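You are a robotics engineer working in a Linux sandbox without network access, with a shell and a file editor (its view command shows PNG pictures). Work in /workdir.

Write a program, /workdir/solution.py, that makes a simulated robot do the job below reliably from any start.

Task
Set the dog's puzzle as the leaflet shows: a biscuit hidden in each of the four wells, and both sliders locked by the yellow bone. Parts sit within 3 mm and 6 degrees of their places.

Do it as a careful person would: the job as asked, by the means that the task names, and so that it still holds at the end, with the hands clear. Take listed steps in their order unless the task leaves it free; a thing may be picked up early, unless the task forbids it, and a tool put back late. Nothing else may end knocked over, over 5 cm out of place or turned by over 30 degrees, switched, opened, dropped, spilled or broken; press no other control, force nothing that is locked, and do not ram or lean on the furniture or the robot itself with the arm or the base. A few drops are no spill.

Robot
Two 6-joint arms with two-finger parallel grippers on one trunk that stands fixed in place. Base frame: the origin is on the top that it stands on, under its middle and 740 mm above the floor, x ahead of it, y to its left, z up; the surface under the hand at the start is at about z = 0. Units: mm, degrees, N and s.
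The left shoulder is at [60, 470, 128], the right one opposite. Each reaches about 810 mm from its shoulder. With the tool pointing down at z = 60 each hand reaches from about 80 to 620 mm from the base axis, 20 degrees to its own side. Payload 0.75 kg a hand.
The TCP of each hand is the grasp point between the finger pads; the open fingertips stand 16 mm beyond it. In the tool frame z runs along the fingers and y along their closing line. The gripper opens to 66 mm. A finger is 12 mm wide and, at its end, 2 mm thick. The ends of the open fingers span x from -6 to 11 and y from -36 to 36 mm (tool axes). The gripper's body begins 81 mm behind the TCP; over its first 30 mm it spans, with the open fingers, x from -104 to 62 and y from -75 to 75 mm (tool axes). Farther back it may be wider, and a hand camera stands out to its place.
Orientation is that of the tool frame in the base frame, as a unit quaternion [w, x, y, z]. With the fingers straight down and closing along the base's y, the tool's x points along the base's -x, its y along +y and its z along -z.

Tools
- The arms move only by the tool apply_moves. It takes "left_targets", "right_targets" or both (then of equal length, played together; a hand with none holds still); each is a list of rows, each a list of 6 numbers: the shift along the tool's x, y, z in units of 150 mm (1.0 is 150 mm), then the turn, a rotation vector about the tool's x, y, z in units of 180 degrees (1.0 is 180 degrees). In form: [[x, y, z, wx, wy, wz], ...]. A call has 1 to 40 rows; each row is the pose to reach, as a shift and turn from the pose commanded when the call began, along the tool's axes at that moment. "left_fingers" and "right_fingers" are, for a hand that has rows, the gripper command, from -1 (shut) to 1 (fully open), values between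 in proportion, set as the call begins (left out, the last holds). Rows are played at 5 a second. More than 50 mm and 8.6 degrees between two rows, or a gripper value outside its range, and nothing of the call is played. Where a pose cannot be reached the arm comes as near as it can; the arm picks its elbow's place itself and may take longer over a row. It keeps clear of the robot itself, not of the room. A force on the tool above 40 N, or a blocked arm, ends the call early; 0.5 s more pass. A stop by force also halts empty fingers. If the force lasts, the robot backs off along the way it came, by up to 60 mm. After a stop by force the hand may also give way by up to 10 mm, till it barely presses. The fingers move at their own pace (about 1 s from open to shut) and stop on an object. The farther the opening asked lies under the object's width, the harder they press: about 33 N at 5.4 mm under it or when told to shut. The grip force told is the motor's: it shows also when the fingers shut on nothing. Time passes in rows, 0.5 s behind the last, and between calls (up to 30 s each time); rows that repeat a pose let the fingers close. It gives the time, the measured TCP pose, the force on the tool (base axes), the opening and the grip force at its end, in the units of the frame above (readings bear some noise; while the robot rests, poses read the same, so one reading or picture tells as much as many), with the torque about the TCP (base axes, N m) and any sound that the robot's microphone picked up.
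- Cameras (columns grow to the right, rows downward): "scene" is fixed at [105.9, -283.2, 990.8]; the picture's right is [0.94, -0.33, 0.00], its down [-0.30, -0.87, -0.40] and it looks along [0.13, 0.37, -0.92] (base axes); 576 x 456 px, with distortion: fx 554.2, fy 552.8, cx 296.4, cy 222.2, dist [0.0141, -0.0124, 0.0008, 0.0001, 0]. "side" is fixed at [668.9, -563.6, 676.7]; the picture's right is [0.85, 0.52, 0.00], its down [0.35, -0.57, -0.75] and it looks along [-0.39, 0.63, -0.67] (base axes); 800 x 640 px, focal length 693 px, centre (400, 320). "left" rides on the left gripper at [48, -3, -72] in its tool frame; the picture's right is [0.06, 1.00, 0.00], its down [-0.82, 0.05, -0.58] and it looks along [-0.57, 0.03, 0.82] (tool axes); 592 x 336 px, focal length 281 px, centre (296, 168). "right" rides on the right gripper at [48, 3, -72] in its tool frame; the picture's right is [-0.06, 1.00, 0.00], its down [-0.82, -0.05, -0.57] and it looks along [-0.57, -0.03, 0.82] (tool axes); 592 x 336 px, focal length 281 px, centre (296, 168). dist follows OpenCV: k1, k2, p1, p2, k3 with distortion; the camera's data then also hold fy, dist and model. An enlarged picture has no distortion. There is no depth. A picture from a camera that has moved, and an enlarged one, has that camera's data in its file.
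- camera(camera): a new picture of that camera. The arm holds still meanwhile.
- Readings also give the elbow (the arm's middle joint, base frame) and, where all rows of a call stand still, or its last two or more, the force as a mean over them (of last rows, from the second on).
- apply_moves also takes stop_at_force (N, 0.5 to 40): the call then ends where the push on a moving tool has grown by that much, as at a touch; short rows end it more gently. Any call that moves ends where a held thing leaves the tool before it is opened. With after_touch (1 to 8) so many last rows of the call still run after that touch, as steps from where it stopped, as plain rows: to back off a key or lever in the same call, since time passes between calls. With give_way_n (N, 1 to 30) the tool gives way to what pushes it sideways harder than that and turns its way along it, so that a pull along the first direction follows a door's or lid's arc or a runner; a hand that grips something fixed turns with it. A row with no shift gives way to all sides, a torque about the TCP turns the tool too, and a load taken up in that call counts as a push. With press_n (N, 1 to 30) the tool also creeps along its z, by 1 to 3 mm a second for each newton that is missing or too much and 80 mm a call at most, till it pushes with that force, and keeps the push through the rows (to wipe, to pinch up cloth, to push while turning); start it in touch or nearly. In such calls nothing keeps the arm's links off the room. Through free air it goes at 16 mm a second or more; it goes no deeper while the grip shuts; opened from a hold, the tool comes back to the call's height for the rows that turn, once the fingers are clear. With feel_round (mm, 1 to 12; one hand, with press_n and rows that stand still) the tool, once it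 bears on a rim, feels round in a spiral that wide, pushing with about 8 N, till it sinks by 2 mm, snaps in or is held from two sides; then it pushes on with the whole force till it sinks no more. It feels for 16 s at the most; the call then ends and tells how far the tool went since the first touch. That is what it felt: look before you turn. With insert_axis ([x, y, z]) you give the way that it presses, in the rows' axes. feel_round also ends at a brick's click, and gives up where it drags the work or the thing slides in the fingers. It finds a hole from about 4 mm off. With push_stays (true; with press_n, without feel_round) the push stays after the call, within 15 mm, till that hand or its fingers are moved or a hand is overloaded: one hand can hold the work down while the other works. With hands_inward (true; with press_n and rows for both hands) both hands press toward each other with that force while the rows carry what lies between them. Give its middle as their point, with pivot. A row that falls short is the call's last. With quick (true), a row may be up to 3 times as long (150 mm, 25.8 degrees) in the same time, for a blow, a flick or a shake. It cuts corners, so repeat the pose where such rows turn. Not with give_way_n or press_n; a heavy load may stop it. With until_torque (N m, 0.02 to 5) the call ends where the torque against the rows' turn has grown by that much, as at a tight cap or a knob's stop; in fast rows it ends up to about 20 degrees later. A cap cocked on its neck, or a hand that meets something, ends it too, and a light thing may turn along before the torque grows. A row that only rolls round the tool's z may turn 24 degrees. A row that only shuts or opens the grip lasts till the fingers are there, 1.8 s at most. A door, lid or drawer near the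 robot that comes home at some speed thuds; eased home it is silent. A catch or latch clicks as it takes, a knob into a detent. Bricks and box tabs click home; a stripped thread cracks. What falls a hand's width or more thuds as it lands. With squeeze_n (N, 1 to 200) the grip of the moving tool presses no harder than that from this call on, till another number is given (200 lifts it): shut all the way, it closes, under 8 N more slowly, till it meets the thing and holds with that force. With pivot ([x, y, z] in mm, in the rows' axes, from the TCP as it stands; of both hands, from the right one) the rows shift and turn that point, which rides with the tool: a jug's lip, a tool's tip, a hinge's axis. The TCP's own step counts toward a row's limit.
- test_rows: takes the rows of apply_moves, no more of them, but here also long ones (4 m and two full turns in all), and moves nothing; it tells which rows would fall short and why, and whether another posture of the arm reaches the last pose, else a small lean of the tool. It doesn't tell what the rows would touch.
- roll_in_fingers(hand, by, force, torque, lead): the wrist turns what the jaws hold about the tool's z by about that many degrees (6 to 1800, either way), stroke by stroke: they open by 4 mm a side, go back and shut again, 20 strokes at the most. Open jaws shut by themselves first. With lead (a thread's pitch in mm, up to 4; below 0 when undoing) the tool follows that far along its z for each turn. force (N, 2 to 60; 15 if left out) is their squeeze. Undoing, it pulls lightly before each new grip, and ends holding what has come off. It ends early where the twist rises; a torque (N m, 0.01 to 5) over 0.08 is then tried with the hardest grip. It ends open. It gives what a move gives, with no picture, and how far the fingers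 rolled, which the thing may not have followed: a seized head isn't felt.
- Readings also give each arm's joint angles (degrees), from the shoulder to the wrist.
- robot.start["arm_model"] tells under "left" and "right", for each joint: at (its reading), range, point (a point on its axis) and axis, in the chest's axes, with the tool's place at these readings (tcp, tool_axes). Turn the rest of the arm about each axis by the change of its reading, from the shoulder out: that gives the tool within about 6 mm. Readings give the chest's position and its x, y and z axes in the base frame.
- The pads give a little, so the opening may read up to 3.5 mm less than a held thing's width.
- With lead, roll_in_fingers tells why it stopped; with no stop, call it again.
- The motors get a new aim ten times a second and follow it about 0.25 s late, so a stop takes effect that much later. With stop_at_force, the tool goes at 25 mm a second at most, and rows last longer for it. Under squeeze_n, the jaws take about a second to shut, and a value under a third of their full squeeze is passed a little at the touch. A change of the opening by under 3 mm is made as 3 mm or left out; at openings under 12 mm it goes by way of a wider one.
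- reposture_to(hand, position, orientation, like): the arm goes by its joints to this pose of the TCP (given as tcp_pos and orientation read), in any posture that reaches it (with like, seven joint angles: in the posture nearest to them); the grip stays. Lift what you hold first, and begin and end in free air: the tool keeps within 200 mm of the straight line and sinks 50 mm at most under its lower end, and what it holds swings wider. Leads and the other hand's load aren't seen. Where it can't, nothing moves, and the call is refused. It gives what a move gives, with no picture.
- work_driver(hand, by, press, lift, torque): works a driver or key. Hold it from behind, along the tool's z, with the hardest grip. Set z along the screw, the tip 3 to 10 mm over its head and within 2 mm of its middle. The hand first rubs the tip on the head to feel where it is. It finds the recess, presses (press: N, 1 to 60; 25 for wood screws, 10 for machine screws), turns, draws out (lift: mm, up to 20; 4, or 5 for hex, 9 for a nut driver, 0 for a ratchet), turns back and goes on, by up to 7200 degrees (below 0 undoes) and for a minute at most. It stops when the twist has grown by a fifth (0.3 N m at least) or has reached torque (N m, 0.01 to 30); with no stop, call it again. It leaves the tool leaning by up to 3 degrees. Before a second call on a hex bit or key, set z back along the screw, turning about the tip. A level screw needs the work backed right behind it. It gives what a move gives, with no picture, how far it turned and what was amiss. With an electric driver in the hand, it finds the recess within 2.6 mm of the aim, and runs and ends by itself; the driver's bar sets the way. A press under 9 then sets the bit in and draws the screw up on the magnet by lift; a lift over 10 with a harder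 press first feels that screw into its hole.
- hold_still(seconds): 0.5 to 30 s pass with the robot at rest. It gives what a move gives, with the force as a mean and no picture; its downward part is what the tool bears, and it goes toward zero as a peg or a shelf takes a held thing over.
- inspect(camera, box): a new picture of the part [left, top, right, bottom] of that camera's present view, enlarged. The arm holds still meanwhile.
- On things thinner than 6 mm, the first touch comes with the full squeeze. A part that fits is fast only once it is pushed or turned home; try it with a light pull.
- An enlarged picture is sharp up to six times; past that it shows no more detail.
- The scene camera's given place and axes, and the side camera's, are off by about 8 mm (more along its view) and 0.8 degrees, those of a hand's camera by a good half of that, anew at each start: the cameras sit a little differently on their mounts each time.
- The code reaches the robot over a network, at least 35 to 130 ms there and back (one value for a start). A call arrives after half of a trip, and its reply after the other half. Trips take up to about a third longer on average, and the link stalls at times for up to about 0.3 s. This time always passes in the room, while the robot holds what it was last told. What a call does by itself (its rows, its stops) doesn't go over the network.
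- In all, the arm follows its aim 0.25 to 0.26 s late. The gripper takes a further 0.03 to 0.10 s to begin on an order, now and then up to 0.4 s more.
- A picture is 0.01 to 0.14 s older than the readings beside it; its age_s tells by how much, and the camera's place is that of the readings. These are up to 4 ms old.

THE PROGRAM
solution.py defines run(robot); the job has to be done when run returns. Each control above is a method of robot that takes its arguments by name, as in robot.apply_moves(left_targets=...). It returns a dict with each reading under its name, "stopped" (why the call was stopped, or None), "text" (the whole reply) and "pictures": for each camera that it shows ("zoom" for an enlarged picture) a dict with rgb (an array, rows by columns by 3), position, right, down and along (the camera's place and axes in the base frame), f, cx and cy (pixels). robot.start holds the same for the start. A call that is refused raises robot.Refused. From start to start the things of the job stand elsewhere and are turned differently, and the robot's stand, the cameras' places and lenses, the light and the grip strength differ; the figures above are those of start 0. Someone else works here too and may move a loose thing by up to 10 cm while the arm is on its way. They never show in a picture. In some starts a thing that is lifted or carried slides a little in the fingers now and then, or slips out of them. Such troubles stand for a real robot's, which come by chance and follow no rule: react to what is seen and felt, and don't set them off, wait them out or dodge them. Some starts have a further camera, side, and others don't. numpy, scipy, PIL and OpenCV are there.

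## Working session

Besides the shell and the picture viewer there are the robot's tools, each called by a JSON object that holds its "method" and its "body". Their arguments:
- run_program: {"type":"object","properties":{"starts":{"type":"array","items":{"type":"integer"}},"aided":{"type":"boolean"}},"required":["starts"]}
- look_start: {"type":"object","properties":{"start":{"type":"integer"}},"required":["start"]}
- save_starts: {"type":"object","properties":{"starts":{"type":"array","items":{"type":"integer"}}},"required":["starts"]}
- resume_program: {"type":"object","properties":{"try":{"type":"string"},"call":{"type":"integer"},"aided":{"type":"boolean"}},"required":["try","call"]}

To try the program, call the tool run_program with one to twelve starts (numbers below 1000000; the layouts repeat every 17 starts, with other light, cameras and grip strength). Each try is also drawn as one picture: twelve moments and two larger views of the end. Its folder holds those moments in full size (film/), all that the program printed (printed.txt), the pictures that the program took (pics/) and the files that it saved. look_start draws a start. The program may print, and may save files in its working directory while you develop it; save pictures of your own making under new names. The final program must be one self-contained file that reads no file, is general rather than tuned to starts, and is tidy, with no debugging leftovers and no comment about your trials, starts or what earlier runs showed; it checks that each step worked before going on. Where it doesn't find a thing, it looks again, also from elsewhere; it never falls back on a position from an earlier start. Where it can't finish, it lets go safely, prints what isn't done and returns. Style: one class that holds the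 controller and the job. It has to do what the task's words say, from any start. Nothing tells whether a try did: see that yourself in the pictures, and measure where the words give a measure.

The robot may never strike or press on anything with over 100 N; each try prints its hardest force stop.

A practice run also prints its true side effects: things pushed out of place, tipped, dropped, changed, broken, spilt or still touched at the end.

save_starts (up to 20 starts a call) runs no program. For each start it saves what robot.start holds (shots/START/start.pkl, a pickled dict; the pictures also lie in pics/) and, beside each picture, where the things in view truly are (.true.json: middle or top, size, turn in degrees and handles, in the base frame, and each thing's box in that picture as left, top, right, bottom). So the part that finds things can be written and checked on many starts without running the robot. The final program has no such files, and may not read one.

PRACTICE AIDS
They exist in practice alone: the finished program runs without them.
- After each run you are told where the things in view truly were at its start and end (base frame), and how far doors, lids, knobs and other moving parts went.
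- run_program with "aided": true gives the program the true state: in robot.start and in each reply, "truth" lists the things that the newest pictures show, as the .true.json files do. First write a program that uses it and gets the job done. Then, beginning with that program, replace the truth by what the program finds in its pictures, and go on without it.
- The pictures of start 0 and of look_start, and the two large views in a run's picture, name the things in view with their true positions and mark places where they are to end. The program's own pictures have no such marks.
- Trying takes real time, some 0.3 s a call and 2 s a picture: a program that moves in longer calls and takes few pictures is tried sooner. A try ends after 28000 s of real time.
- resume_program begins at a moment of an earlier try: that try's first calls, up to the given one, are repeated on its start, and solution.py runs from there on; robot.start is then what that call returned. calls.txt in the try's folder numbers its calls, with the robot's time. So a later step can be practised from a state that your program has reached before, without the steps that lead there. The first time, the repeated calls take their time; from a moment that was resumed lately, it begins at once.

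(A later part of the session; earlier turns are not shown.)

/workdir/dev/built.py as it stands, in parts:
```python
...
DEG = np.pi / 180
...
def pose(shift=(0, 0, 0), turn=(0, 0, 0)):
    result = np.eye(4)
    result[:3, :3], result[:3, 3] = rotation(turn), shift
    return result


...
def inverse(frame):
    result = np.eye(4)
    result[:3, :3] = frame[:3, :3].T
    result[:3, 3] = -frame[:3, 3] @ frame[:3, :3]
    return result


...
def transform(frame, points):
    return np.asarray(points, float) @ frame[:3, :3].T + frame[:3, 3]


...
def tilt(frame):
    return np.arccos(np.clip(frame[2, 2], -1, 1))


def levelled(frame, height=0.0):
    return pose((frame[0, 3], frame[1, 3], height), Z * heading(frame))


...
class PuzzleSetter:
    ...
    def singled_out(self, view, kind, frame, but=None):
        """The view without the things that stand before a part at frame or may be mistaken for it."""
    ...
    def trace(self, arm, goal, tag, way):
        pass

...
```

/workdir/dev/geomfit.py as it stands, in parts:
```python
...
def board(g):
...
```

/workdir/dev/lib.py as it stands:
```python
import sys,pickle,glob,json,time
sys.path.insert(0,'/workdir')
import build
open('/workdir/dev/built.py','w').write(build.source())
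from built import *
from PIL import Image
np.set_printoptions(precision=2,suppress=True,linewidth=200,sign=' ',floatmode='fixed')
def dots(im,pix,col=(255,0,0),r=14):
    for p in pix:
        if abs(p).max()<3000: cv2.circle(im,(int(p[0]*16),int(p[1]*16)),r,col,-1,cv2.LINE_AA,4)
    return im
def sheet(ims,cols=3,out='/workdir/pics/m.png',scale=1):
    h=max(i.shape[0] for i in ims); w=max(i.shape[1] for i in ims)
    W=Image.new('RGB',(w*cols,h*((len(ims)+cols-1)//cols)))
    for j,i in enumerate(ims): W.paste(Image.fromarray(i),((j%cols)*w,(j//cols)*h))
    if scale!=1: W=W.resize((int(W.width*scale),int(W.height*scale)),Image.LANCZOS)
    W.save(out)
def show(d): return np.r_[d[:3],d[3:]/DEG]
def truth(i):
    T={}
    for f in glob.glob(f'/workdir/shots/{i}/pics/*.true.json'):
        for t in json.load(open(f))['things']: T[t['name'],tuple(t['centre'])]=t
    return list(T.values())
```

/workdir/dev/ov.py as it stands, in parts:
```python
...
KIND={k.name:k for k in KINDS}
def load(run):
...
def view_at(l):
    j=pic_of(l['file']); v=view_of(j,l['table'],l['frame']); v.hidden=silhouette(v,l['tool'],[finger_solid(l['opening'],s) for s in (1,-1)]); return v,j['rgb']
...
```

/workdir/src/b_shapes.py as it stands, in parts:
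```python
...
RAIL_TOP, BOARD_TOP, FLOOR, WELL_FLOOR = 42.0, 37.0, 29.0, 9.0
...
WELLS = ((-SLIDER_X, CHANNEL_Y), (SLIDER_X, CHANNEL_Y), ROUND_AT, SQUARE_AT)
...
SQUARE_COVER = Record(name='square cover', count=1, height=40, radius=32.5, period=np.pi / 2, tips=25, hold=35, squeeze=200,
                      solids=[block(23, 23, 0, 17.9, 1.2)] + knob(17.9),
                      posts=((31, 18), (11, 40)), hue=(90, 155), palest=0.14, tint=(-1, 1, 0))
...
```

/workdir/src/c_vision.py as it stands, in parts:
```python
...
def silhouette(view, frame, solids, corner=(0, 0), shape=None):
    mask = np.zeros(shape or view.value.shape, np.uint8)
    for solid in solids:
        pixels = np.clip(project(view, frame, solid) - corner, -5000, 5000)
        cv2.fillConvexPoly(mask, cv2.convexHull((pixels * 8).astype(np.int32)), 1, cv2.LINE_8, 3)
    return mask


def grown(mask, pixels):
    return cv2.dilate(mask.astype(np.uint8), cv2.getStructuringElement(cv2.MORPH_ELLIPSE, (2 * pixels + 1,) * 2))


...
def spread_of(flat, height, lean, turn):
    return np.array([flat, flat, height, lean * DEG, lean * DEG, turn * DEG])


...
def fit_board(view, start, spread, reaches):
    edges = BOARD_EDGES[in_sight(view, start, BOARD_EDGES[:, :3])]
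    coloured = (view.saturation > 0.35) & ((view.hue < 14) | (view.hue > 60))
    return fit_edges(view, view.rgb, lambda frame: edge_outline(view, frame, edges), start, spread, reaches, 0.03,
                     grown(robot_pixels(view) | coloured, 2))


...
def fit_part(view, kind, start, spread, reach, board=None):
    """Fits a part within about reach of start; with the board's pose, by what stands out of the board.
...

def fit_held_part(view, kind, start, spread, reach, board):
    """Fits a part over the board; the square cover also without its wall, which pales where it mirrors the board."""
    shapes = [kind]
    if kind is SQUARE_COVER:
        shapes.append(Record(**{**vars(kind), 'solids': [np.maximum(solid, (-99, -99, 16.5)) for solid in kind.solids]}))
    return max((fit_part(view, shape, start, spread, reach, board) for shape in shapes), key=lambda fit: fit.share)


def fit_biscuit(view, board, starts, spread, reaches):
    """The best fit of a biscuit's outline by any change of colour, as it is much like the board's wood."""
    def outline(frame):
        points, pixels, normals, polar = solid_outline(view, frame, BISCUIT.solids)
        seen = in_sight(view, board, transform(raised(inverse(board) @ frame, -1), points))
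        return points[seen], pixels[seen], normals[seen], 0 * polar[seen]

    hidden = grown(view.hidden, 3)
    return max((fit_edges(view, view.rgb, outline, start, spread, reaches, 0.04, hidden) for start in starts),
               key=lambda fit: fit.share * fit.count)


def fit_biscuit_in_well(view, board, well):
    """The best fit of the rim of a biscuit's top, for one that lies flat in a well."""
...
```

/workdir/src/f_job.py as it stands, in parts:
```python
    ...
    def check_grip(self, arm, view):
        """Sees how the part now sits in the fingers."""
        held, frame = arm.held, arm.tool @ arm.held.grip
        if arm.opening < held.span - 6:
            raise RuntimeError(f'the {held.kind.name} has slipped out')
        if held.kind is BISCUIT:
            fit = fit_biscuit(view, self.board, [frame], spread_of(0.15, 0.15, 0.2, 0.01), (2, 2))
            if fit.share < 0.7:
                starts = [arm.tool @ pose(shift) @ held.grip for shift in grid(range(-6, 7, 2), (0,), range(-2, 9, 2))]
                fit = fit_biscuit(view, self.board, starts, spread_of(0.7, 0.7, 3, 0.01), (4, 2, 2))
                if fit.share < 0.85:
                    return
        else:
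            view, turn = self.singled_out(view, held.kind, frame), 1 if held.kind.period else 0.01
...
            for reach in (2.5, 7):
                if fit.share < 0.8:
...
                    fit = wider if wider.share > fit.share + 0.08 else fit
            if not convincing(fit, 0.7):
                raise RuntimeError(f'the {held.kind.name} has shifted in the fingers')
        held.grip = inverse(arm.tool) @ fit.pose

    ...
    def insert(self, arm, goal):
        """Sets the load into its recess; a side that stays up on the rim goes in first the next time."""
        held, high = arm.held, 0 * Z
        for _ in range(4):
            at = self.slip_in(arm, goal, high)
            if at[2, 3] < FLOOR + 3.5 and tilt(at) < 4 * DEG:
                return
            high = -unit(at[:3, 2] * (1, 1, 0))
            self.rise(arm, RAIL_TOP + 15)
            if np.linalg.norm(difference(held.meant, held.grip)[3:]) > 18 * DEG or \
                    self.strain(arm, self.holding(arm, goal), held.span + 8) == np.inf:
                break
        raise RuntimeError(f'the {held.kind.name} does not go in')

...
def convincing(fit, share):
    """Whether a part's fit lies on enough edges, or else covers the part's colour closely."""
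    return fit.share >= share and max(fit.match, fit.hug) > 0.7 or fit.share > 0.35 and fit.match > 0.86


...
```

```bash
cd /workdir && python3 - <<'E'
p='/workdir/src/c_vision.py'; s=open(p).read()
old=s[s.index("def fit_held_part"):s.index("def fit_biscuit(")]
new='''def fit_held_part(view, kind, frame, pads, spread, reach, board):
    """Fits a part that may have moved from frame by spread in the frame of the pads.

    The square cover is also tried without its wall, which pales where it mirrors the board.
    """
    grip, fits = inverse(pads) @ frame, []
    for foot in (0, 16.5) if kind is SQUARE_COVER else (0,):
        solids = [transform(grip, np.maximum(solid, (-np.inf, -np.inf, foot))) for solid in kind.solids]
        fits.append(fit_part(view, Record(**{**vars(kind), 'solids': solids}), pads, spread, reach, board))
        fits[-1].pose = fits[-1].pose @ grip
    return max(fits, key=lambda fit: fit.share)


'''
s=s.replace(old,new); open(p,'w').write(s)
p='/workdir/src/f_job.py'; s=open(p).read()
old=s[s.index("            view, turn = self.singled_out(view, held.kind, frame)"):s.index("            if not convincing(fit, 0.7):")]
new='''            view, pads = self.singled_out(view, held.kind, frame), arm.tool.copy()
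            pads[:3, 3] = transform(frame, Z * held.kind.hold)
            play = np.array([2, 0.4, 3, 1 * DEG, 8 * DEG, 2 * DEG])
            fit = fit_held_part(view, held.kind, frame, pads, play / 6, 1, self.board)
            for reach in (2.5, 7):
                if fit.share < 0.8:
                    wider = fit_held_part(view, held.kind, frame, pads, play, reach, self.board)
                    fit = wider if wider.share > fit.share + 0.08 else fit
'''
s=s.replace(old,new); open(p,'w').write(s)
E
cd dev && time python3 t_grip2.py
```

```text
slider 288 seen median [ 1.0  0.2 -0.0  1.4] 90% [ 3.7  1.6  2.4  3.7]
   16_start28 233 ok touched [ 0.1  0.2 -2.2 -0.6 -0.0  0.0] [-0.2  0.0  2.2  1.6] seen at [-0.2 0.0 2.2] rot [-1.6 -0.1 0.0] 
   16_start31 257 ok  [ 1.2  0.1 -1.8 -0.3 -2.5  0.1] 
   16_start32 197 ok touched [-2.1  0.4 -1.6 -2.1  4.0  0.2] [-0.7  0.6  1.9  3.5] seen at [-0.7 0.3 0.7] rot [-2.8 -4.0 0.0] 
   16_start32 211 ok touched [ 0.9  0.1 -2.6 -0.7 -0.3  0.5] [ 1.9  0.7  2.9  2.8] seen at [1.4 0.6 -1.6] rot [-0.2 0.1 -0.3] 
   16_start32 259 ok touched [ 0.5 -0.4 -1.5  1.5 -3.7 -0.3] [ 2.6  0.9 -0.5  2.9] seen at [2.7 0.3 -1.2] rot [0.1 -0.7 -0.4] 
   16_start34 231 ok touched [-0.2 -0.1  0.5  0.3 -2.8  0.1] [ 1.1  0.8 -0.5  2.9] seen at [1.2 1.0 -1.5] rot [0.2 -0.7 -0.2] 
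   16_start35 200 ok touched [ 2.0 -0.0 -1.0 -0.1 -3.3  0.1] [ 0.2  0.5  0.9  3.9] seen at [0.1 0.3 -0.0] rot [0.8 -0.5 -0.3] 
   16_start35 247 ok touched [ 0.1  0.0  0.0 -0.1 -2.0  0.1] [-0.6  0.2  0.9  3.3] seen at [-0.5 1.5 0.4] rot [0.7 0.5 0.2] 
   16_start36 223 ok touched [ 0.0  0.9 -0.2 -2.1 -4.5 -0.3] [-0.9  0.5 -0.9  4.9] seen at [0.7 0.5 -1.5] rot [0.2 0.3 0.1] 
   16_start37 184 ok touched [-0.6 -0.1 -1.8  0.4  0.9  0.0] [ 2.3 -0.3  1.1  1.4] seen at [2.0 -0.3 -0.4] rot [0.8 -0.6 0.0] 
   16_start38 206 ok touched [ 0.0 -0.0  0.1  0.1 -2.5 -0.2] [-0.4 -0.9 -0.1  2.5] seen at [-0.4 0.2 -0.1] rot [-0.5 -0.4 -0.2] 
   16_start38 244 ok  [-0.4 -0.1  0.2  3.0  0.6  0.1] 
   16_start38 252 ok touched [-0.0  0.3 -0.2 -1.5 -4.4  0.0] [ 1.7  1.1  0.5  3.8] seen at [1.9 0.2 0.0] rot [0.0 -0.2 -0.5] 
   20_start39 244 ok touched [-0.6 -0.3 -1.7 -0.3  0.8  0.2] [-0.1  0.3  0.8  1.2] seen at [1.9 0.4 -0.7] rot [0.3 -0.7 0.2] 
   20_start42 212 ok  [ 1.9  0.9 -2.6 -1.2 -2.1 -1.0] 
   20_start42 223 ok touched [ 0.2 -0.0  0.1  0.1 -0.3  0.2] [-3.2  0.7  0.5  3.4] seen at [-3.2 0.5 -0.2] rot [0.8 0.1 0.3] 
   20_start43 269 ok touched [-0.3  0.5 -1.4 -0.2 11.0  0.9] [  5.3   7.3   7.5  12.7] seen at [5.2 7.2 7.4] rot [10.3 -6.8 -0.3] 
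   20_start43 279 ok touched [-0.7  0.0 -0.4  0.1 11.7  1.2] [  5.7   7.4   7.4  13.5] seen at [5.7 7.4 7.4] rot [11.4 -7.1 -0.6] 
   20_start43 289 ok touched [-1.1  0.1 -0.3  0.1 11.9  0.7] [  4.9   5.3   6.9  12.9] seen at [5.0 4.8 6.5] rot [10.8 -7.7 -0.0] 
   20_start48 250 ok touched [ 2.1 -0.3 -2.9  1.2  0.9  0.5] [-3.1 -0.3  2.1  1.8] seen at [-3.2 -0.3 2.2] rot [-1.3 1.1 -1.0] 
   20_start50 264 ok touched [ 0.9 -0.0 -1.6 -0.9 -0.8  0.2] [-4.2  0.9  0.6  1.3] seen at [-3.7 0.9 0.1] rot [1.4 0.6 -0.3] 
   23_start45 245 ok touched [ 0.5  0.1 -2.1 -0.9  0.6  0.3] [ 2.3 -0.6  1.8  1.1] seen at [1.6 -0.0 -0.5] rot [-0.4 -0.1 -0.8] 
   23_start51 180 ok  [ 1.0 -0.1 -1.6  0.6 -1.8 -0.3] 
   23_start51 191 ok touched [ 0.3  0.8 -1.8 -3.0  2.3  0.7] [-4.0 -0.2  2.9  2.5] seen at [-1.7 -0.5 0.6] rot [-0.1 0.4 -0.3] 
   23_start52 228 ok touched [ 2.4  0.2 -1.1 -0.8 -0.3 -0.0] [-2.2 -0.1  2.7  1.1] seen at [-2.1 0.1 2.0] rot [0.1 -0.7 -0.5] 
   23_start56 214 ok touched [-0.2 -0.2  0.0  2.1  1.6 -1.0] [-1.6 -0.1  0.8  3.2] seen at [-1.3 -0.6 0.7] rot [-0.6 1.6 0.0] 
   23_start56 260 ok touched [ 2.2 -0.1 -3.0 -0.3  0.6 -0.0] [ 6.0  0.4  2.4  1.1] seen at [4.8 0.3 2.1] rot [0.1 0.2 0.3] 
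   23_start57 279 ok touched [ 0.6  0.5 -1.2 -2.3 -4.1  1.2] [ 2.8 -0.6  3.4  5.1] seen at [2.8 -0.6 3.4] rot [-5.2 -1.8 0.3] 
   23_start59 208 ok touched [ 1.0  0.3 -2.0 -0.4  0.8 -0.5] [-2.5 -0.7  2.4  0.7] seen at [-2.5 -0.7 2.4] rot [1.0 -0.4 0.5] 
   23_start59 265 ok touched [ 2.4 -0.3 -2.5  1.8 -1.2 -0.3] [-4.6 -0.0  1.9  0.9] seen at [-4.7 -0.0 2.0] rot [-1.0 0.0 0.4] 
   23_start60 259 ok touched [-4.0  0.6  3.9 -1.7  6.8 -1.1] [ 2.4 -2.7 -0.8  4.5] seen at [2.4 -2.5 -0.8] rot [4.6 -4.3 2.7] 
   23_start60 264 ok touched [ 3.2 -0.3 -4.0  2.0 -4.7  1.1] 
   23_start60 280 ok touched [-0.3 -0.0  0.7  0.0 -3.7 -0.2] [ 4.4 -1.2 -0.2  3.1] seen at [4.5 -1.6 -0.8] rot [-2.0 -1.4 1.0] 
bone 132 seen median [-0.1  0.1  0.4  0.9] 90% [ 1.1  1.3  1.5  2.3]
   16_start30 299 ok  [-2.1 -0.1  4.2  0.4  4.3  0.4] 
   16_start31 317 ok touched [-0.1 -0.1  0.3  0.2 -1.0 -0.6] [ 0.3  0.6  1.6  3.3] seen at [0.2 0.6 1.4] rot [-0.2 -0.9 0.5] 
   16_start34 278 ok  [ 1.4 -0.1  6.0  0.5 -0.2 -0.7] 
   20_start40 305 ok  [-1.6  0.3  2.3 -0.2  2.8 -0.0] 
   20_start44 291 ok touched [-0.3  0.0 -0.1 -0.0  3.4  0.0] [ 0.1  0.2  1.0  3.4] seen at [0.2 0.0 1.0] rot [2.5 0.2 0.3] 
   23_start55 412 ok touched [ 0.4  0.0 -1.1  0.0  4.5 -0.1] [ 0.5  1.1  1.4  3.7] seen at [1.4 -0.3 -1.0] rot [-0.4 -0.3 -0.0] 
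round cover 139 seen median [-0.1  0.3  0.7  1.2] 90% [ 1.3  1.2  1.8  2.4]
   16_start36 357 ok touched [ 1.2 -0.9 -2.2 -0.3 -2.8  0.5] [-0.2  0.9  2.3  3.9] seen at [0.6 1.4 0.8] rot [-0.5 0.6 -0.2] 
   16_start38 333 BAD touched [-0.0 -0.0  0.0  0.0  0.0  0.0] [ 0.7  1.4  0.6  0.3] seen at [-0.0 0.3 -0.1] rot [-1.2 0.1 -0.1] 
   23_start45 334 ok  [ 0.5 -0.3 -1.1  1.9 -0.7 -3.5] 
   23_start45 344 ok touched [ 0.5  0.2 -1.7 -1.4 -3.4  1.8] [ 1.1 -0.3  2.1  3.8] seen at [2.4 0.4 1.2] rot [-0.7 -0.5 -0.3] 
   23_start51 328 ok touched [-0.0 -0.1 -0.6  1.0 -3.0 -1.7] [ 1.2 -0.5  1.8  2.3] seen at [2.0 -1.6 1.8] rot [-0.3 -0.3 -0.4] 
   23_start53 428 ok  [-2.2  0.8  2.6  1.9  3.6 -1.3] 
   23_start53 442 ok touched [ 3.4  0.3 -3.9 -0.8 -8.5  0.9] [ 0.3  1.2  1.5  4.1] seen at [1.2 2.8 0.7] rot [-0.5 0.4 0.3] 
   23_start56 349 ok touched [ 0.6  0.9 -1.7  0.0 -2.0 -0.1] [-0.0  0.7  1.7  2.4] seen at [-0.4 1.0 0.7] rot [0.1 -0.4 0.6] 
   23_start58 336 ok  [ 1.8  0.1 -2.3 -0.5 -1.8  0.0] 
   23_start58 346 ok touched [-0.3 -0.1  0.4  0.4  0.3  0.0] [-1.2  0.5  2.7  1.0] seen at [-1.2 0.3 2.4] rot [-1.1 0.7 0.2] 
square cover 181 seen median [ 0.7  0.1  0.6  2.2] 90% [ 2.2  3.5  5.7  7.1]
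   16_start28 344 ok touched [-0.3 -0.1 -0.1  0.2 -4.1  0.0] [-0.4 -0.1  0.6  2.4] seen at [1.0 1.5 0.2] rot [3.4 -0.8 0.1] 
   16_start29 343 ok touched [-0.1  0.7 -1.1 -0.8 -2.0  0.9] [ 0.5  0.1  1.6  3.8] seen at [1.2 -0.7 1.3] rot [-0.4 0.5 -0.2] 
   16_start30 371 ok  [-0.2  0.3 -0.5 -3.3 -0.4 -0.4] 
   16_start30 376 ok touched [-0.4 -0.5 -2.4  2.9  4.9  0.2] [ 5.5  4.5  8.1  5.0] seen at [5.5 4.6 8.1] rot [1.9 -4.7 -1.4] 
   16_start33 380 ok touched [-0.0  0.0 -0.2 -0.0 -3.7 -0.1] [-0.5  1.1  1.6  4.1] seen at [-0.3 -0.7 1.1] rot [0.1 0.2 -0.3] 
   16_start34 354 ok touched [ 0.1  0.1 -1.2 -0.1 -5.5  0.0] [-1.2 -0.9  3.2  4.8] seen at [3.6 3.4 0.0] rot [3.1 -3.4 3.0] 
   16_start34 366 ok touched [ 0.0  0.0 -0.5 -0.1 -3.7 -0.0] [-0.6 -0.1  2.5  4.3] seen at [2.5 3.4 -1.2] rot [2.5 -0.5 0.8] 
   16_start36 385 ok touched [-0.0 -0.0 -0.3  0.1 -2.6 -0.2] [ 0.7  0.5  1.2  3.2] seen at [0.8 1.7 0.9] rot [-0.5 -0.1 0.0] 
   20_start39 385 ok  [ 0.1 -0.7 -0.1  2.6 -1.7 -1.2] 
   20_start41 388 ok touched [-0.6  0.0 -0.9 -0.0 -2.8 -0.2] [ 0.6  0.2  1.5  2.7] seen at [0.9 -0.5 1.4] rot [0.0 0.1 0.3] 
   20_start42 356 ok touched [-0.3  0.0 -0.9 -0.0  0.2 -0.1] [-1.6  2.4 -0.4  1.1] seen at [-1.4 2.4 -0.3] rot [-0.2 0.7 0.5] 
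   20_start47 399 ok touched [-0.3  0.1 -1.1  0.2 -9.8  1.0] [-2.6  0.2  2.7  8.6] seen at [-2.6 0.4 2.6] rot [1.0 8.5 -0.7] 
   23_start45 378 ok touched [-0.3  0.3  0.0 -2.0 -4.3  2.6] [-0.3  0.4  2.5  6.8] seen at [1.1 -2.0 1.4] rot [-0.3 -0.6 -0.1] 
   23_start52 397 ok touched [-0.1 -0.4 -0.9  2.8 -5.0 -1.6] [-0.3 -0.2  3.4  7.5] seen at [5.4 7.0 -3.3] rot [-7.0 1.1 3.4] 
   23_start52 402 ok touched [ 0.0  0.0  0.5  0.1 -2.6  0.1] 
   23_start52 418 ok touched [ 0.1  0.0  0.0  0.0  2.0  0.1] [ -9.0 -10.6   8.6   3.1] seen at [-2.0 -2.6 1.8] rot [-0.0 0.9 -0.4] 
   23_start52 460 ok  [ 0.9 -0.4 -1.1  1.8  2.7 -0.2] 
   23_start52 480 ok touched [-0.0  0.1 -0.5 -0.2 -0.2  0.5] [ 1.4 -1.2  5.5 13.0] seen at [0.2 1.4 4.2] rot [-0.5 -0.0 -0.3] 
   23_start52 493 ok touched [-0.1  0.0  0.1 -0.1 -1.4  0.1] [ 1.0 -0.9  5.0 12.2] seen at [-0.5 1.3 4.0] rot [-0.2 -0.1 0.2] 
   23_start52 505 ok touched [ 0.0  0.1 -0.1 -0.2 -1.2  0.1] [ 1.7 -0.9  4.2 11.2] seen at [0.3 1.0 3.2] rot [0.4 -0.0 0.2] 
   23_start53 476 ok touched [ 0.1  0.0 -0.1 -0.1  1.3  0.1] [ 4.3  7.0  7.5  5.6] seen at [2.3 1.8 4.4] rot [-0.2 -0.4 -0.1] 
   23_start53 488 ok touched [ 0.1 -0.1 -0.1  0.1 -0.2 -0.1] [ 0.7  6.9  6.0  5.9] seen at [-1.5 1.9 2.9] rot [0.6 0.4 -0.2] 
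   23_start53 544 ok touched [ 0.2  0.0 -0.8  0.0  4.5  0.2] [ 0.7  6.0  5.9  3.5] seen at [0.8 6.5 5.8] rot [5.0 -0.7 -0.6] 
   23_start55 473 ok touched [-0.4  0.0  0.2  0.0 -2.8 -0.0] [ 0.8  0.5  0.6  2.4] seen at [0.9 -0.3 0.6] rot [-0.4 -0.5 -0.5] 
real	0m15.439s
user	0m30.179s
sys	0m0.348s
```

```bash
cd /workdir && python3 - <<'E'
p='/workdir/src/c_vision.py'; s=open(p).read()
old=s[s.index("def fit_held_part"):s.index("def fit_biscuit(")]
new='''def fit_held_part(view, kind, start, spread, reach, board):
    """Fits a part over the board; the square cover also without its wall, which pales where it mirrors the board."""
    shapes = [kind]
    if kind is SQUARE_COVER:
        shapes.append(Record(**{**vars(kind), 'solids': [np.maximum(solid, (-99, -99, 16.5)) for solid in kind.solids]}))
    return max((fit_part(view, shape, start, spread, reach, board) for shape in shapes), key=lambda fit: fit.share)


'''
s=s.replace(old,new); open(p,'w').write(s)
p='/workdir/src/f_job.py'; s=open(p).read()
old=s[s.index("            view, pads = self.singled_out(view, held.kind, frame)"):s.index("            if not convincing(fit, 0.7):")]
new='''            view, turn = self.singled_out(view, held.kind, frame), 1 if held.kind.period else 0.01
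            fit = fit_held_part(view, held.kind, frame, spread_of(0.5, 0.5, 0.7, 0.7 * turn), 1, self.board)
            for reach in (2.5, 7):
                if fit.share < 0.8:
                    wider = fit_held_part(view, held.kind, frame, spread_of(4, 4, 8, 8 * turn), reach, self.board)
                    fit = wider if wider.share > fit.share + 0.08 else fit
'''
s=s.replace(old,new)
s=s.replace("tilt(at) < 4 * DEG:\n                return","tilt(at) < 5.5 * DEG:\n                return")
open(p,'w').write(s)
E
grep -n "5.5 \* DEG" src/f_job.py; sed -n '/^ 1[89][0-9] /p;/^ 20[0-9] /p' runs/023_start55/trace.txt | cut -c1-220 | head -70
```

```text
238:            if at[2, 3] < FLOOR + 3.5 and tilt(at) < 5.5 * DEG:
 180  245.3       boardfit share 0.98 n 629 [0.1 0.1 0.1 0.1 0.0 0.0]
 180  245.3     board True [0.1 0.1 0.4 -0.2 -0.1 0.0]
 180  245.3   INSPECT biscuit share 1.00 n 40 hug 0.00 afloat 0 [0.0 -0.1 0.0 -0.0 -0.0 0.0] true [0.0 -1.0 0.0] tilt 0 yaw 0
 180  245.3 NOTE centred to [0.0 -0.1]
 180  245.3 PLAN biscuit left [284 181] -> [52 46]  yaw 210 lean 30 cost 9.4
 182  253.8       travel 36 miss [-0.3 -2.9 7.0] low 254 stretch 0.64
 183  260.5       travel 36 miss [-0.7 3.6 -0.1] low 80 stretch 0.74
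 185  262.8       travel 16 miss [-2.6 2.6 0.4] low 28 stretch 0.66
 186  262.8       fit biscuit share 0.96 n 95 match 0.97 seen 1.00 [0.4 -0.5 -0.9 -0.0 0.0 0.0]
 189  266.0     settle True 2 calls miss [1.1 -1.2 -0.1] [-0.0 -0.5 0.6]
 190  267.8       glide 7 miss [0.2 1.6 -1.2] stretch 0.66
 191  267.8       fit biscuit share 0.73 n 91 match 0.97 seen 1.00 [-0.6 -0.5 -0.6 0.0 0.0 -0.0]
 193  270.1     settle True 2 calls miss [0.2 0.0 -0.5] [-0.1 0.2 -0.3]
 196  273.0       fit biscuit share 1.00 n 42 match 0.99 seen 0.90 [0.7 0.0 -0.2 0.0 -0.0 0.0]
 196  273.0   picked span 25.3 grip err [2.2 1.2 0.8 0.0 -0.4 0.5]
 197  275.0       glide 18 miss [-0.5 -0.5 2.2] stretch 0.69
 197  275.0 SETBACK in travel : the left hand finds no free way 
 200  278.3       travel 28 miss [1.3 1.2 -1.4] low 71 stretch 0.69
 201  278.3       fitbis 1 share 0.79 n 68
 201  278.3     grip change [0.2 0.1 0.0 -0.1 0.2 -0.0] 25.3
 202  280.5       glide 12 miss [0.0 0.2 0.4] stretch 0.67
 205  284.9       glide 18 miss [0.2 -0.2 -0.8] stretch 0.69
 205  284.9 PLAN biscuit left [331 204] -> [52 46]  yaw 30 lean 30 cost 10.2
 208  295.9       travel 36 miss [-2.9 -1.6 0.5] low 81 stretch 0.72
```

```bash
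cd /workdir && grep -h "centre from\|centred to\|BISC" runs/023_start55/trace.txt runs/023_start60/trace.txt runs/020_start4[0-4]/trace.txt | cut -c1-220; grep -h "INSPECT biscuit" runs/023_start55/trace.txt runs/023_start60/trace.txt | cut -c1-200
```

```text
  98  137.0 NOTE centre from [2.2 2.8]
 117  169.1 NOTE centred to [1.5 0.5]
 159  217.3 NOTE centre from [-2.9 0.7]
 180  245.3 NOTE centred to [0.0 -0.1]
 244  339.6 NOTE centre from [0.5 3.6]
 264  371.9 NOTE centred to [-0.5 -3.1]
 264  371.9 NOTE centre from [-0.5 -3.1]
 282  397.6 NOTE centred to [-0.1 -0.0]
 484  666.3 BISC [1.1 0.9 -0.0] tilt 0 yaw 0 | [-1.8 2.1 -0.0] tilt 0 yaw -0 | [0.5 -3.2 -0.0] tilt 0 yaw -0 | [-0.4 -0.8 -0.0] tilt 0 yaw 0
 119  166.1 NOTE centre from [1.4 -1.6]
 136  194.1 NOTE centred to [-0.8 -0.7]
 427  601.1 BISC [114.0 0.4 0.0] tilt 0 yaw -0 | [3.0 0.4 0.0] tilt 0 yaw -0 | [103.7 -0.5 0.0] tilt 0 yaw -0 | [-0.3 -0.5 0.0] tilt 0 yaw -0
 147  210.1 NOTE centre from [2.2 0.2]
 167  241.2 NOTE centred to [0.6 0.1]
 167  241.2 NOTE centre from [-2.1 0.1]
 185  267.1 NOTE centred to [1.3 0.3]
 393  556.7 BISC [0.4 0.2 0.0] tilt 0 yaw 0 | [2.1 1.4 0.0] tilt 0 yaw 0 | [1.2 -0.9 0.0] tilt 0 yaw -0 | [1.1 0.5 0.0] tilt 0 yaw 0
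  82  122.7 NOTE centre from [3.1 -0.3]
 101  146.1 NOTE centred to [-2.1 0.1]
 101  146.1 NOTE centre from [-2.1 0.1]
 119  168.0 NOTE centred to [0.8 -0.3]
 179  248.5 NOTE centre from [-0.0 4.3]
 198  277.6 NOTE centred to [-0.9 0.1]
 403  559.9 BISC [0.5 0.0 0.0] tilt 0 yaw 0 | [0.5 0.0 0.0] tilt 0 yaw 0 | [-1.0 1.0 0.0] tilt 0 yaw -0 | [-2.0 1.0 0.0] tilt 0 yaw 0
 369  514.5 BISC [5.7 86.4 0.0] tilt 0 yaw -0 | [-1.9 84.0 0.0] tilt 0 yaw -0 | [2.2 0.4 0.0] tilt 0 yaw -0 | [1.6 -2.0 0.0] tilt 0 yaw -0
  87  131.4 NOTE centre from [2.5 2.3]
 107  157.9 NOTE centred to [-1.2 0.4]
 186  265.9 NOTE centre from [1.8 -1.1]
 199  285.5 NOTE centred to [0.7 -0.0]
 316  429.0 BISC [0.4 0.3 0.0] tilt 0 yaw -0 | [-0.4 1.0 0.0] tilt 0 yaw 0 | [-0.0 0.7 0.0] tilt 0 yaw 0 | [1.1 1.1 0.0] tilt 0 yaw 0
 122  182.2 NOTE centre from [1.5 -1.8]
 137  203.9 NOTE centred to [-0.0 -0.1]
 363  539.6 BISC [-1.1 -1.0 0.0] tilt 0 yaw -0 | [-0.1 -0.1 0.0] tilt 0 yaw -0 | [0.4 0.2 0.0] tilt 0 yaw -0 | [-1.5 -1.2 0.0] tilt 0 yaw 0
  67  100.9   INSPECT biscuit share 0.86 n 31 hug 0.00 afloat 0 [-0.1 1.0 0.0 -0.0 0.0 0.0] true [-0.5 -0.0 0.0] tilt 0 yaw -0
  98  137.0   INSPECT biscuit share 1.00 n 28 hug 0.00 afloat 0 [2.2 2.8 0.0 -0.0 -0.0 -0.0] true [2.5 2.0 0.0] tilt 0 yaw 0
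 117  169.1   INSPECT biscuit share 1.00 n 40 hug 0.00 afloat 0 [1.5 0.5 0.0 -0.0 -0.0 -0.0] true [1.5 0.0 0.0] tilt 0 yaw 0
 156  213.9   INSPECT biscuit share 0.70 n 28 hug 0.00 afloat 0 [-3.6 -1.3 -0.0 0.1 -0.0 0.0] true [-3.0 0.0 0.0] tilt 0 yaw 0
 159  217.3   INSPECT biscuit share 0.88 n 35 hug 0.00 afloat 0 [-2.9 0.7 -0.0 -0.0 -0.0 -0.0] true [-3.0 0.0 0.0] tilt 0 yaw 0
 180  245.3   INSPECT biscuit share 1.00 n 40 hug 0.00 afloat 0 [0.0 -0.1 0.0 -0.0 -0.0 0.0] true [0.0 -1.0 0.0] tilt 0 yaw 0
 244  339.6   INSPECT biscuit share 0.93 n 37 hug 0.00 afloat 0 [0.5 3.6 0.0 -0.0 0.0 -0.0] true [0.0 2.0 0.0] tilt 0 yaw 0
 264  371.9   INSPECT biscuit share 0.97 n 39 hug 0.00 afloat 0 [-0.5 -3.1 0.0 0.0 -0.0 -0.0] true [-1.0 -4.0 0.0] tilt 0 yaw 0
 282  397.6   INSPECT biscuit share 0.93 n 37 hug 0.00 afloat 0 [-0.1 -0.0 0.1 -0.0 0.0 -0.0] true [-1.0 0.0 0.0] tilt 0 yaw 0
  61   94.8   INSPECT biscuit share 1.00 n 40 hug 0.00 afloat 0 [1.8 -0.5 -0.0 -0.0 -0.0 0.0] true [2.4 -0.5 0.0] tilt 0 yaw -0
  92  130.7   INSPECT biscuit share 0.82 n 23 hug 0.00 afloat 0 [-0.3 -0.1 0.0 -0.0 0.0 0.0] true [0.3 -0.7 0.0] tilt 0 yaw 0
 119  166.1   INSPECT biscuit share 0.90 n 28 hug 0.00 afloat 0 [1.4 -1.6 -0.0 -0.0 0.0 0.0] true [0.7 -1.4 0.0] tilt 0 yaw 0
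 136  194.1   INSPECT biscuit share 1.00 n 40 hug 0.00 afloat 0 [-0.8 -0.7 0.0 0.0 0.0 0.0] true [-0.1 -0.3 0.0] tilt 0 yaw 0
 190  274.4   INSPECT biscuit share 1.00 n 40 hug 0.00 afloat 0 [0.9 -0.8 0.0 -0.0 0.0 -0.0] true [1.9 -0.1 0.0] tilt 0 yaw 0
```

```bash
cd /workdir/dev && cat > t_shift.py <<'E'
from ov import *
import re
for run in sys.argv[1:]:
    L,m=load(run); print(run)
    T=open(f'/workdir/runs/{run}/trace.txt').read().splitlines()
    good={int(t.split()[0]) for t in T if 'board True' in t}
    for c,l in L.items():
        if c not in good: continue
        v,im=view_at(l); row=[]
        things=[(l['board']@p,KIND[n].solids) for n,p in l['placed'] if n!='biscuit']+([(l['tool']@l['held'][1],KIND[l['held'][0]].solids)] if l['held'] else [])
        for fr,so in things: v.hidden|=grown(silhouette(v,fr,so),1)
        B=levelled(l['board']); f=fit_board(v,B,spread_of(3,.7,.25,1.5),(8,6,4,3,2,2)); B=f.pose
        for w in WELLS:
            if not any(n=='biscuit' and np.linalg.norm(p[:2,3]-w)<6 for n,p in l['placed']): row.append(' '*12); continue
            f=fit_biscuit_in_well(v,B,pose((*w,WELL_FLOOR))); d=(inverse(B)@f.pose)[:2,3]-w
            row.append('%5.1f %5.1f '%tuple(d) if f.share>.85 and f.count>24 else '    .       ')
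        print(c,'|'.join(row),l['held'] and l['held'][0])
E
python3 t_shift.py 023_start55 023_start60
```

```text
023_start55
50             |            |            |             biscuit
53             |            |            |             biscuit
57             |            |            |             biscuit
60             |            |            |             biscuit
62             |            |            |             biscuit
67             | -0.2   1.0 |            |             None
87             |  0.1   1.1 |            |             biscuit
90             |    .       |            |             biscuit
93             |    .       |            |             biscuit
98   2.2   2.8 |  0.1   1.1 |            |             None
102   2.8   2.1 |  1.3   0.4 |            |             None
117   1.5   0.5 |  1.2   0.4 |            |             None
135     .       |    .       |            |             biscuit
139     .       |    .       |            |             biscuit
145     .       |    .       |            |             biscuit
149     .       |    .       |            |             biscuit
151     .       |    .       |            |             biscuit
156     .       |    .       |    .       |             None
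159   1.3   0.0 |  0.2   0.1 |    .       |             None
162     .       |    .       | -2.4   0.8 |             None
180     .       |    .       |  0.0  -0.1 |             None
224     .       |    .       |    .       |             biscuit
227     .       |    .       |    .       |             biscuit
230     .       |    .       |    .       |             biscuit
239     .       |    .       |    .       |             biscuit
244     .       |    .       |    .       |  0.5   3.6  None
248     .       |    .       |    .       |  0.8   2.7  None
264     .       |    .       |    .       | -0.5  -3.1  None
267     .       |    .       | -1.2  -0.1 | -0.9  -3.0  None
282     .       |    .       | -1.2  -0.1 | -0.1  -0.0  None
299     .       |    .       |    .       | -0.2   0.4  slider
302     .       |    .       |    .       |    .        slider
309     .       |    .       |    .       |    .        slider
314   0.7   0.5 |    .       | -1.1   0.2 | -0.3  -0.0  None
317   0.5   0.4 | -0.3   0.4 | -1.3   0.1 | -0.4   0.0  None
323     .       |    .       |    .       |    .        None
325     .       |    .       | -1.1   0.2 |    .        None
335     .       |    .       | -0.6  -0.1 |    .        None
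352     .       |  0.0   0.9 |    .       | -0.2   1.0  slider
355     .       |    .       |    .       | -0.3   0.8  slider
362     .       |    .       |    .       |    .        slider
367     .       | -1.5   2.2 |    .       |    .        None
370     .       | -1.1   2.4 |    .       |    .        None
376     .       |    .       |    .       |    .        None
378     .       |    .       |    .       |    .        None
382     .       |    .       |    .       | -0.2   0.4  None
403     .       |    .       |  0.7  -1.9 |    .        bone
405     .       |    .       |    .       |    .        bone
412     .       |    .       |    .       |    .        bone
417     .       |    .       |    .       |    .        None
434     .       |    .       |    .       |    .        round cover
437     .       |    .       |    .       |    .        round cover
439     .       |    .       |    .       |    .        round cover
444     .       |    .       |    .       |    .        round cover
448     .       |    .       |    .       |    .        None
463     .       |    .       |    .       |    .        square cover
465     .       |    .       |    .       |    .        square cover
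468     .       |    .       |    .       |    .        square cover
473     .       |    .       |    .       |    .        square cover
479     .       |    .       |    .       |    .        None
482     .       |    .       |    .       |    .        None
023_start60
44             |            |            |             biscuit
47             |            |            |             biscuit
49             |            |            |             biscuit
56             |            |            |             biscuit
61             |  1.8  -0.5 |            |             None
76             |  2.5  -0.4 |            |             biscuit
79             |    .       |            |             biscuit
82             |    .       |            |             biscuit
87             |    .       |            |             biscuit
92     .       |  2.4  -0.2 |            |             None
109     .       |    .       |            |             biscuit
112     .       |    .       |            |             biscuit
114     .       |    .       |            |             biscuit
119   0.6  -0.7 |    .       |  1.4  -1.6 |             None
123     .       |    .       |  0.2  -1.7 |             None
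136     .       |    .       | -0.8  -0.7 |             None
173     .       |    .       |    .       |             biscuit
176     .       |    .       |    .       |             biscuit
179     .       |    .       |    .       |             biscuit
181     .       |    .       |    .       |             biscuit
183     .       |    .       |    .       |             biscuit
185     .       |    .       |    .       |             biscuit
190     .       |  1.5  -1.6 | -1.5  -1.3 |  0.9  -0.8  None
204     .       |  2.1  -0.4 |    .       |    .        slider
207     .       |    .       |    .       |    .        slider
214     .       |    .       |    .       |    .        slider
219  -0.5   1.2 |  2.3   0.5 |    .       |  1.5   0.4  None
222  -0.6   1.3 |  2.3   0.2 | -0.7   0.4 |  1.5   0.4  None
228     .       |    .       |    .       |    .        None
230     .       |    .       |    .       |    .        None
235     .       |  3.2   0.3 | -0.0   0.1 |    .        None
249     .       |    .       |    .       |    .        slider
252     .       |    .       |    .       |    .        slider
259     .       |    .       |    .       |    .        slider
264     .       |    .       |    .       |    .        slider
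266     .       |    .       |    .       |    .        slider
270     .       |    .       |    .       |    .        slider
273     .       |    .       |    .       |    .        slider
280     .       |    .       |    .       |    .        slider
285     .       |  3.4  -1.1 |    .       |    .        None
288     .       |  3.4   0.1 | -0.1   0.3 |    .        None
293     .       |    .       |    .       |    .        None
295     .       |    .       |    .       |    .        None
299     .       |    .       |    .       |  0.6   0.3  None
314     .       |    .       |    .       | -0.1  -0.2  bone
317     .       |    .       |    .       |    .        bone
324     .       |    .       |    .       |    .        bone
329     .       |    .       |    .       |    .        None
344     .       |    .       |    .       |  0.6  -0.4  round cover
347     .       |    .       |    .       |    .        round cover
358     .       |    .       |    .       |    .        round cover
363     .       |    .       |    .       |    .        None
401     .       |    .       |    .       | -0.1  -1.7  square cover
404     .       |    .       |    .       |    .        square cover
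408     .       |    .       |    .       |    .        square cover
410     .       |    .       |    .       |    .        square cover
412     .       |    .       |    .       |    .        square cover
417     .       |    .       |    .       |    .        square cover
422     .       |    .       |    .       |    .        None
425     .       |    .       |    .       |    .        None
```

```bash
cd /workdir && awk '$1>=350 && $1<=403' runs/023_start55/trace.txt | grep -v "boardfit\|  fit \|travel" | cut -c1-170; echo; awk '$1>=219 && $1<=236' runs/023_start60/trace.txt | grep -v "boardfit\|  fit \|travel" | cut -c1-170
```

```text
 350  489.1       glide 18 miss [-0.2 -0.5 1.0] stretch 0.83
 352  492.6     grip change [-0.0 0.0 -0.3 0.5 0.7 -0.3] 17.8
 352  492.6     board True [0.7 1.1 0.4 0.1 -0.2 -0.0]
 354  495.6     settle True 1 calls miss [-0.2 1.2 1.4] [-0.2 -0.0 -0.0]
 355  495.6     grip change [0.3 0.2 0.1 0.2 0.2 0.4] 17.8
 355  495.6     board True [0.5 0.4 0.8 0.2 -0.2 -0.1]
 356  497.2     stage at [-2.1 0.3 3.0] rot [3.9 4.1 0.4] way [1.0 -1.0 0.0] lead [0.1 0.3 -0.3 -0.4 -1.0 0.1]
 357  498.8     stage at [1.7 0.1 4.0] rot [4.0 4.4 0.6] way [1.0 -1.0 0.0] lead [0.3 -2.3 -0.2 -0.1 -1.1 -0.0]
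 358  499.9     stage at [1.7 1.2 4.9] rot [4.2 4.5 -0.0] way [1.0 -1.0 0.0] lead [0.3 -1.9 -1.0 -0.5 -1.4 0.9]
 359  501.5     stage at [2.6 -1.6 6.1] rot [5.2 4.4 0.7] way [1.0 -1.0 0.0] lead [0.2 -2.0 0.5 -0.3 -0.8 -0.1]
 360  502.6     stage at [3.7 -3.4 1.4] rot [5.1 4.4 0.4] way [1.0 -1.0 0.0] lead [0.2 1.0 -0.4 -0.3 -0.3 -0.1]
 361  506.4     stage at [4.1 -2.6 -0.3] rot [-0.2 -0.6 0.2] way [1.0 -1.0 0.0] lead [-0.2 1.0 -1.2 -0.0 -0.5 -0.3]
 362  506.4     grip change [-0.8 -0.2 0.6 -0.4 0.8 0.4] 17.4
 362  506.4     board True [2.1 -3.1 0.5 0.1 -0.2 1.6]
 362  506.4     seen at [1.6 1.4 0.7] rot [0.4 -1.3 -1.1] way [1.0 -1.0 0.0] lead [-0.2 0.9 -1.1 -0.1 -0.4 -0.3]
 364  508.5       glide 18 miss [0.7 -0.8 2.6] stretch 0.83
 367  511.2     board True [-0.8 -0.1 0.7 0.1 -0.2 0.1]
 367  511.2   INSPECT slider share 0.82 n 64 hug 1.00 afloat 0 [0.4 0.9 0.0 0.2 -0.0 0.1] true [1.3 -0.0 0.5] tilt 0 yaw 0
 370  514.8     board True [1.2 -0.2 0.3 -0.0 -0.1 -0.0]
 372  518.3     settle True 0 calls miss [-0.1 -0.5 1.9] [-0.2 0.1 0.0]
 373  520.1       glide 7 miss [-0.4 1.4 -2.8] stretch 0.83
 374  521.2     settle True 1 calls miss [0.3 -0.1 0.2] [0.3 -0.1 -0.4]
 375  523.4       glide 6 miss [2.2 -0.9 -0.9] stretch 0.82
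 376  523.4     board True [0.1 0.2 0.5 0.2 -0.2 0.1]
 377  525.9       glide 6 miss [0.6 0.2 2.0] stretch 0.80
 378  525.9     board True [-0.2 -0.5 0.6 0.1 -0.2 -0.2]
 378  525.9     settle True 0 calls miss [0.2 -1.0 2.2] [-0.3 -0.1 0.3]
 379  527.4       glide 7 miss [-0.6 0.2 -0.9] stretch 0.81
 382  530.6     board True [2.4 -0.1 0.5 0.1 -0.2 1.1]
 382  530.6   INSPECT slider share 0.95 n 94 hug 0.96 afloat 19 [0.5 0.6 -0.1 0.3 0.0 0.1] true [0.2 1.0 0.5] tilt 0 yaw 0
 382  530.6 PLAN bone right [132 -326] -> [0 -40]  yaw 270 lean -10 cost 1.6
 391  546.0     settle True 2 calls miss [2.4 -1.1 -0.8] [0.1 -0.6 0.0]
 392  547.9       glide 7 miss [-0.9 -0.7 -1.0] stretch 0.37
 397  552.6     settle True 4 calls miss [0.0 0.5 0.1] [-0.6 0.0 -0.0]
 400  555.0   picked span 49.1 grip err [-0.0 -0.6 0.1 -0.4 -0.3 0.0]
 401  557.2       glide 18 miss [1.2 0.6 4.2] stretch 0.44
 403  560.1     grip change [-0.0 -0.2 -0.5 0.1 0.0 0.2] 49.1
 403  560.1     board True [-1.3 0.1 0.2 -0.1 0.1 0.1]

 219  311.5     board True [-0.2 -0.4 0.1 -0.1 0.0 -0.0]
 219  311.5   INSPECT slider share 0.73 n 116 hug 1.00 afloat 0 [0.8 0.8 -0.3 -0.2 -0.0 0.2] true [0.5 -1.6 0.5] tilt 0 yaw 0
 222  314.0     board True [-0.0 0.2 -0.2 -0.1 -0.1 -0.0]
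 225  318.7     settle True 1 calls miss [-1.0 -0.7 -1.3] [0.2 -0.2 0.3]
 226  320.6       glide 7 miss [-0.2 -1.4 0.2] stretch 0.73
 226  320.6     settle True 0 calls miss [-0.2 -1.4 0.2] [0.0 0.1 0.3]
 227  322.8       glide 6 miss [-0.8 -0.9 -1.3] stretch 0.77
 228  322.8     board True [0.3 0.4 -0.4 -0.0 0.0 -0.0]
 229  325.5       glide 6 miss [-0.4 -1.2 -0.6] stretch 0.81
 230  325.5     board True [-0.1 -0.3 -0.5 -0.3 0.1 0.0]
 230  325.5     settle True 0 calls miss [-0.2 -1.2 -0.8] [-0.2 -0.1 0.1]
 231  327.0       glide 7 miss [0.9 2.3 0.2] stretch 0.81
 232  328.2       glide 18 miss [1.5 0.4 1.1] stretch 0.82
 235  331.4     board True [-0.2 -0.5 -0.4 -0.2 -0.0 0.0]
 235  331.4   INSPECT slider share 0.94 n 65 hug 0.99 afloat 7 [-0.7 -0.7 -0.4 -0.0 -0.0 -0.1] true [-0.4 0.3 0.5] tilt 0 yaw 0
 235  331.4 PLAN slider right [377 83] -> [56 -40]  yaw 60 lean 30 cost 7.8
```

```bash
cd /workdir && for d in runs/016_* runs/020_* runs/023_*; do grep -h "BISC" $d/trace.txt | sed 's/tilt [0-9]* yaw -\?0//g' | cut -c12-200 | sed "s|^|${d##*/} |"; done; ls runs/023_start55; cat runs/023_start55/printed.txt | head; python3 -c "
import json
j=json.load(open('/workdir/shots/0/pics/000_scene.true.json')) if False else None
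import glob
f=glob.glob('/workdir/shots/0/pics/*scene*.true.json')[0]; j=json.load(open(f)); print({k:(v if k!='things' else '') for k,v in j.items()}); print(j['things'][:3])"
```

```text
020_start39  BISC [-0.4 -0.0 -0.0]  | [-0.3 0.1 -0.0]  | [-0.3 -1.9 -0.0]  | [-1.7 -0.2 -0.0] 
020_start40  BISC [0.4 0.2 0.0]  | [2.1 1.4 0.0]  | [1.2 -0.9 0.0]  | [1.1 0.5 0.0] 
020_start41  BISC [0.5 0.0 0.0]  | [0.5 0.0 0.0]  | [-1.0 1.0 0.0]  | [-2.0 1.0 0.0] 
020_start42  BISC [5.7 86.4 0.0]  | [-1.9 84.0 0.0]  | [2.2 0.4 0.0]  | [1.6 -2.0 0.0] 
020_start43  BISC [0.4 0.3 0.0]  | [-0.4 1.0 0.0]  | [-0.0 0.7 0.0]  | [1.1 1.1 0.0] 
020_start44  BISC [-1.1 -1.0 0.0]  | [-0.1 -0.1 0.0]  | [0.4 0.2 0.0]  | [-1.5 -1.2 0.0] 
020_start45  BISC [-0.3 -1.4 0.0]  | [-0.8 1.2 0.0]  | [-1.3 -1.7 0.0]  | [2.7 -84.8 0.0] 
020_start46  BISC [-0.8 -1.6 0.0]  | [-1.7 -0.9 0.0]  | [0.7 -1.4 0.0]  | [-0.2 -0.8 0.0] 
020_start47  BISC [0.2 0.0 0.0]  | [-0.5 -1.3 0.0]  | [-0.4 1.5 0.0]  | [-2.0 -1.4 0.0] 
020_start48  BISC [1.5 -0.3 0.0]  | [0.4 1.4 0.0]  | [0.9 -0.7 0.0]  | [0.1 0.4 0.0] 
020_start49  BISC [1.3 0.6 0.0]  | [1.9 0.1 0.0]  | [-0.1 0.2 0.0]  | [0.9 -1.4 0.0] 
020_start50  BISC [1.0 0.8 0.0]  | [-0.1 0.4 0.0]  | [-0.8 -0.2 0.0]  | [-0.4 -0.1 0.0] 
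023_start43  BISC [-0.2 1.2 0.0]  | [-0.1 -0.2 0.0]  | [-0.3 0.8 0.0]  | [-1.1 0.6 0.0] 
023_start45  BISC [-1.8 -0.9 0.0]  | [-2.3 -0.3 0.0]  | [0.4 -0.3 0.0]  | [-0.2 -1.3 0.0] 
023_start51  BISC [-1.6 1.7 0.0]  | [-2.1 -0.8 0.0]  | [0.1 -1.3 0.0]  | [-1.1 -0.9 0.0] 
023_start52  BISC None | None | None | None
023_start53  BISC None | None | None | None
023_start54  BISC [0.1 -1.0 -0.0]  | [0.5 0.6 -0.0]  | [-1.3 -1.6 -0.0]  | [0.1 -0.8 -0.0] 
023_start55  BISC [1.1 0.9 -0.0]  | [-1.8 2.1 -0.0]  | [0.5 -3.2 -0.0]  | [-0.4 -0.8 -0.0] 
023_start56  BISC [0.3 -0.3 0.0]  | [-1.8 -1.8 0.0]  | [0.6 0.6 0.0]  | [-0.8 -1.2 0.0] 
023_start57  BISC [1.8 -1.1 0.0]  | [1.1 1.8 0.0]  | [0.3 1.0 0.0]  | [1.9 -0.4 0.0] 
023_start58  BISC [2.5 0.0 0.0]  | [0.5 2.0 0.0]  | [1.0 1.0 0.0]  | [-1.0 -1.0 0.0] 
023_start59  BISC [108.9 85.0 0.0]  | [-2.1 85.0 0.0]  | [105.4 -1.0 0.0]  | [1.4 -1.0 0.0] 
023_start60  BISC [114.0 0.4 0.0]  | [3.0 0.4 0.0]  | [103.7 -0.5 0.0]  | [-0.3 -0.5 0.0] 
calls.txt
film
film.png
looks.pkl
pics
printed.txt
solution.py
trace.txt
Setback: the left hand finds no free way
The puzzle is set.
 484  666.3 END cpu 18
{'time_s': 0.0, 'things': ''}
[{'name': 'dog puzzle board', 'centre': [356.0, 23.0, 21.0], 'size': [210.0, 184.0, 42.0], 'yaw': -84.0, 'tilt': 0, 'foot_top_z': [0.0, 42.0], 'box': [312, 185, 416, 319]}, {'name': 'dog biscuit', 'centre': [188.0, 38.0, 8.0], 'size': [26.0, 26.0, 16.0], 'yaw': -76.0, 'tilt': 0, 'foot_top_z': [0.0, 16.0], 'box': [283, 263, 297, 278]}, {'name': 'dog biscuit', 'centre': [165.0, 224.0, 8.0], 'size': [26.0, 26.0, 16.0], 'yaw': 82.0, 'tilt': 0, 'foot_top_z': [0.0, 16.0], 'box': [244, 184, 258, 198]}]
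```

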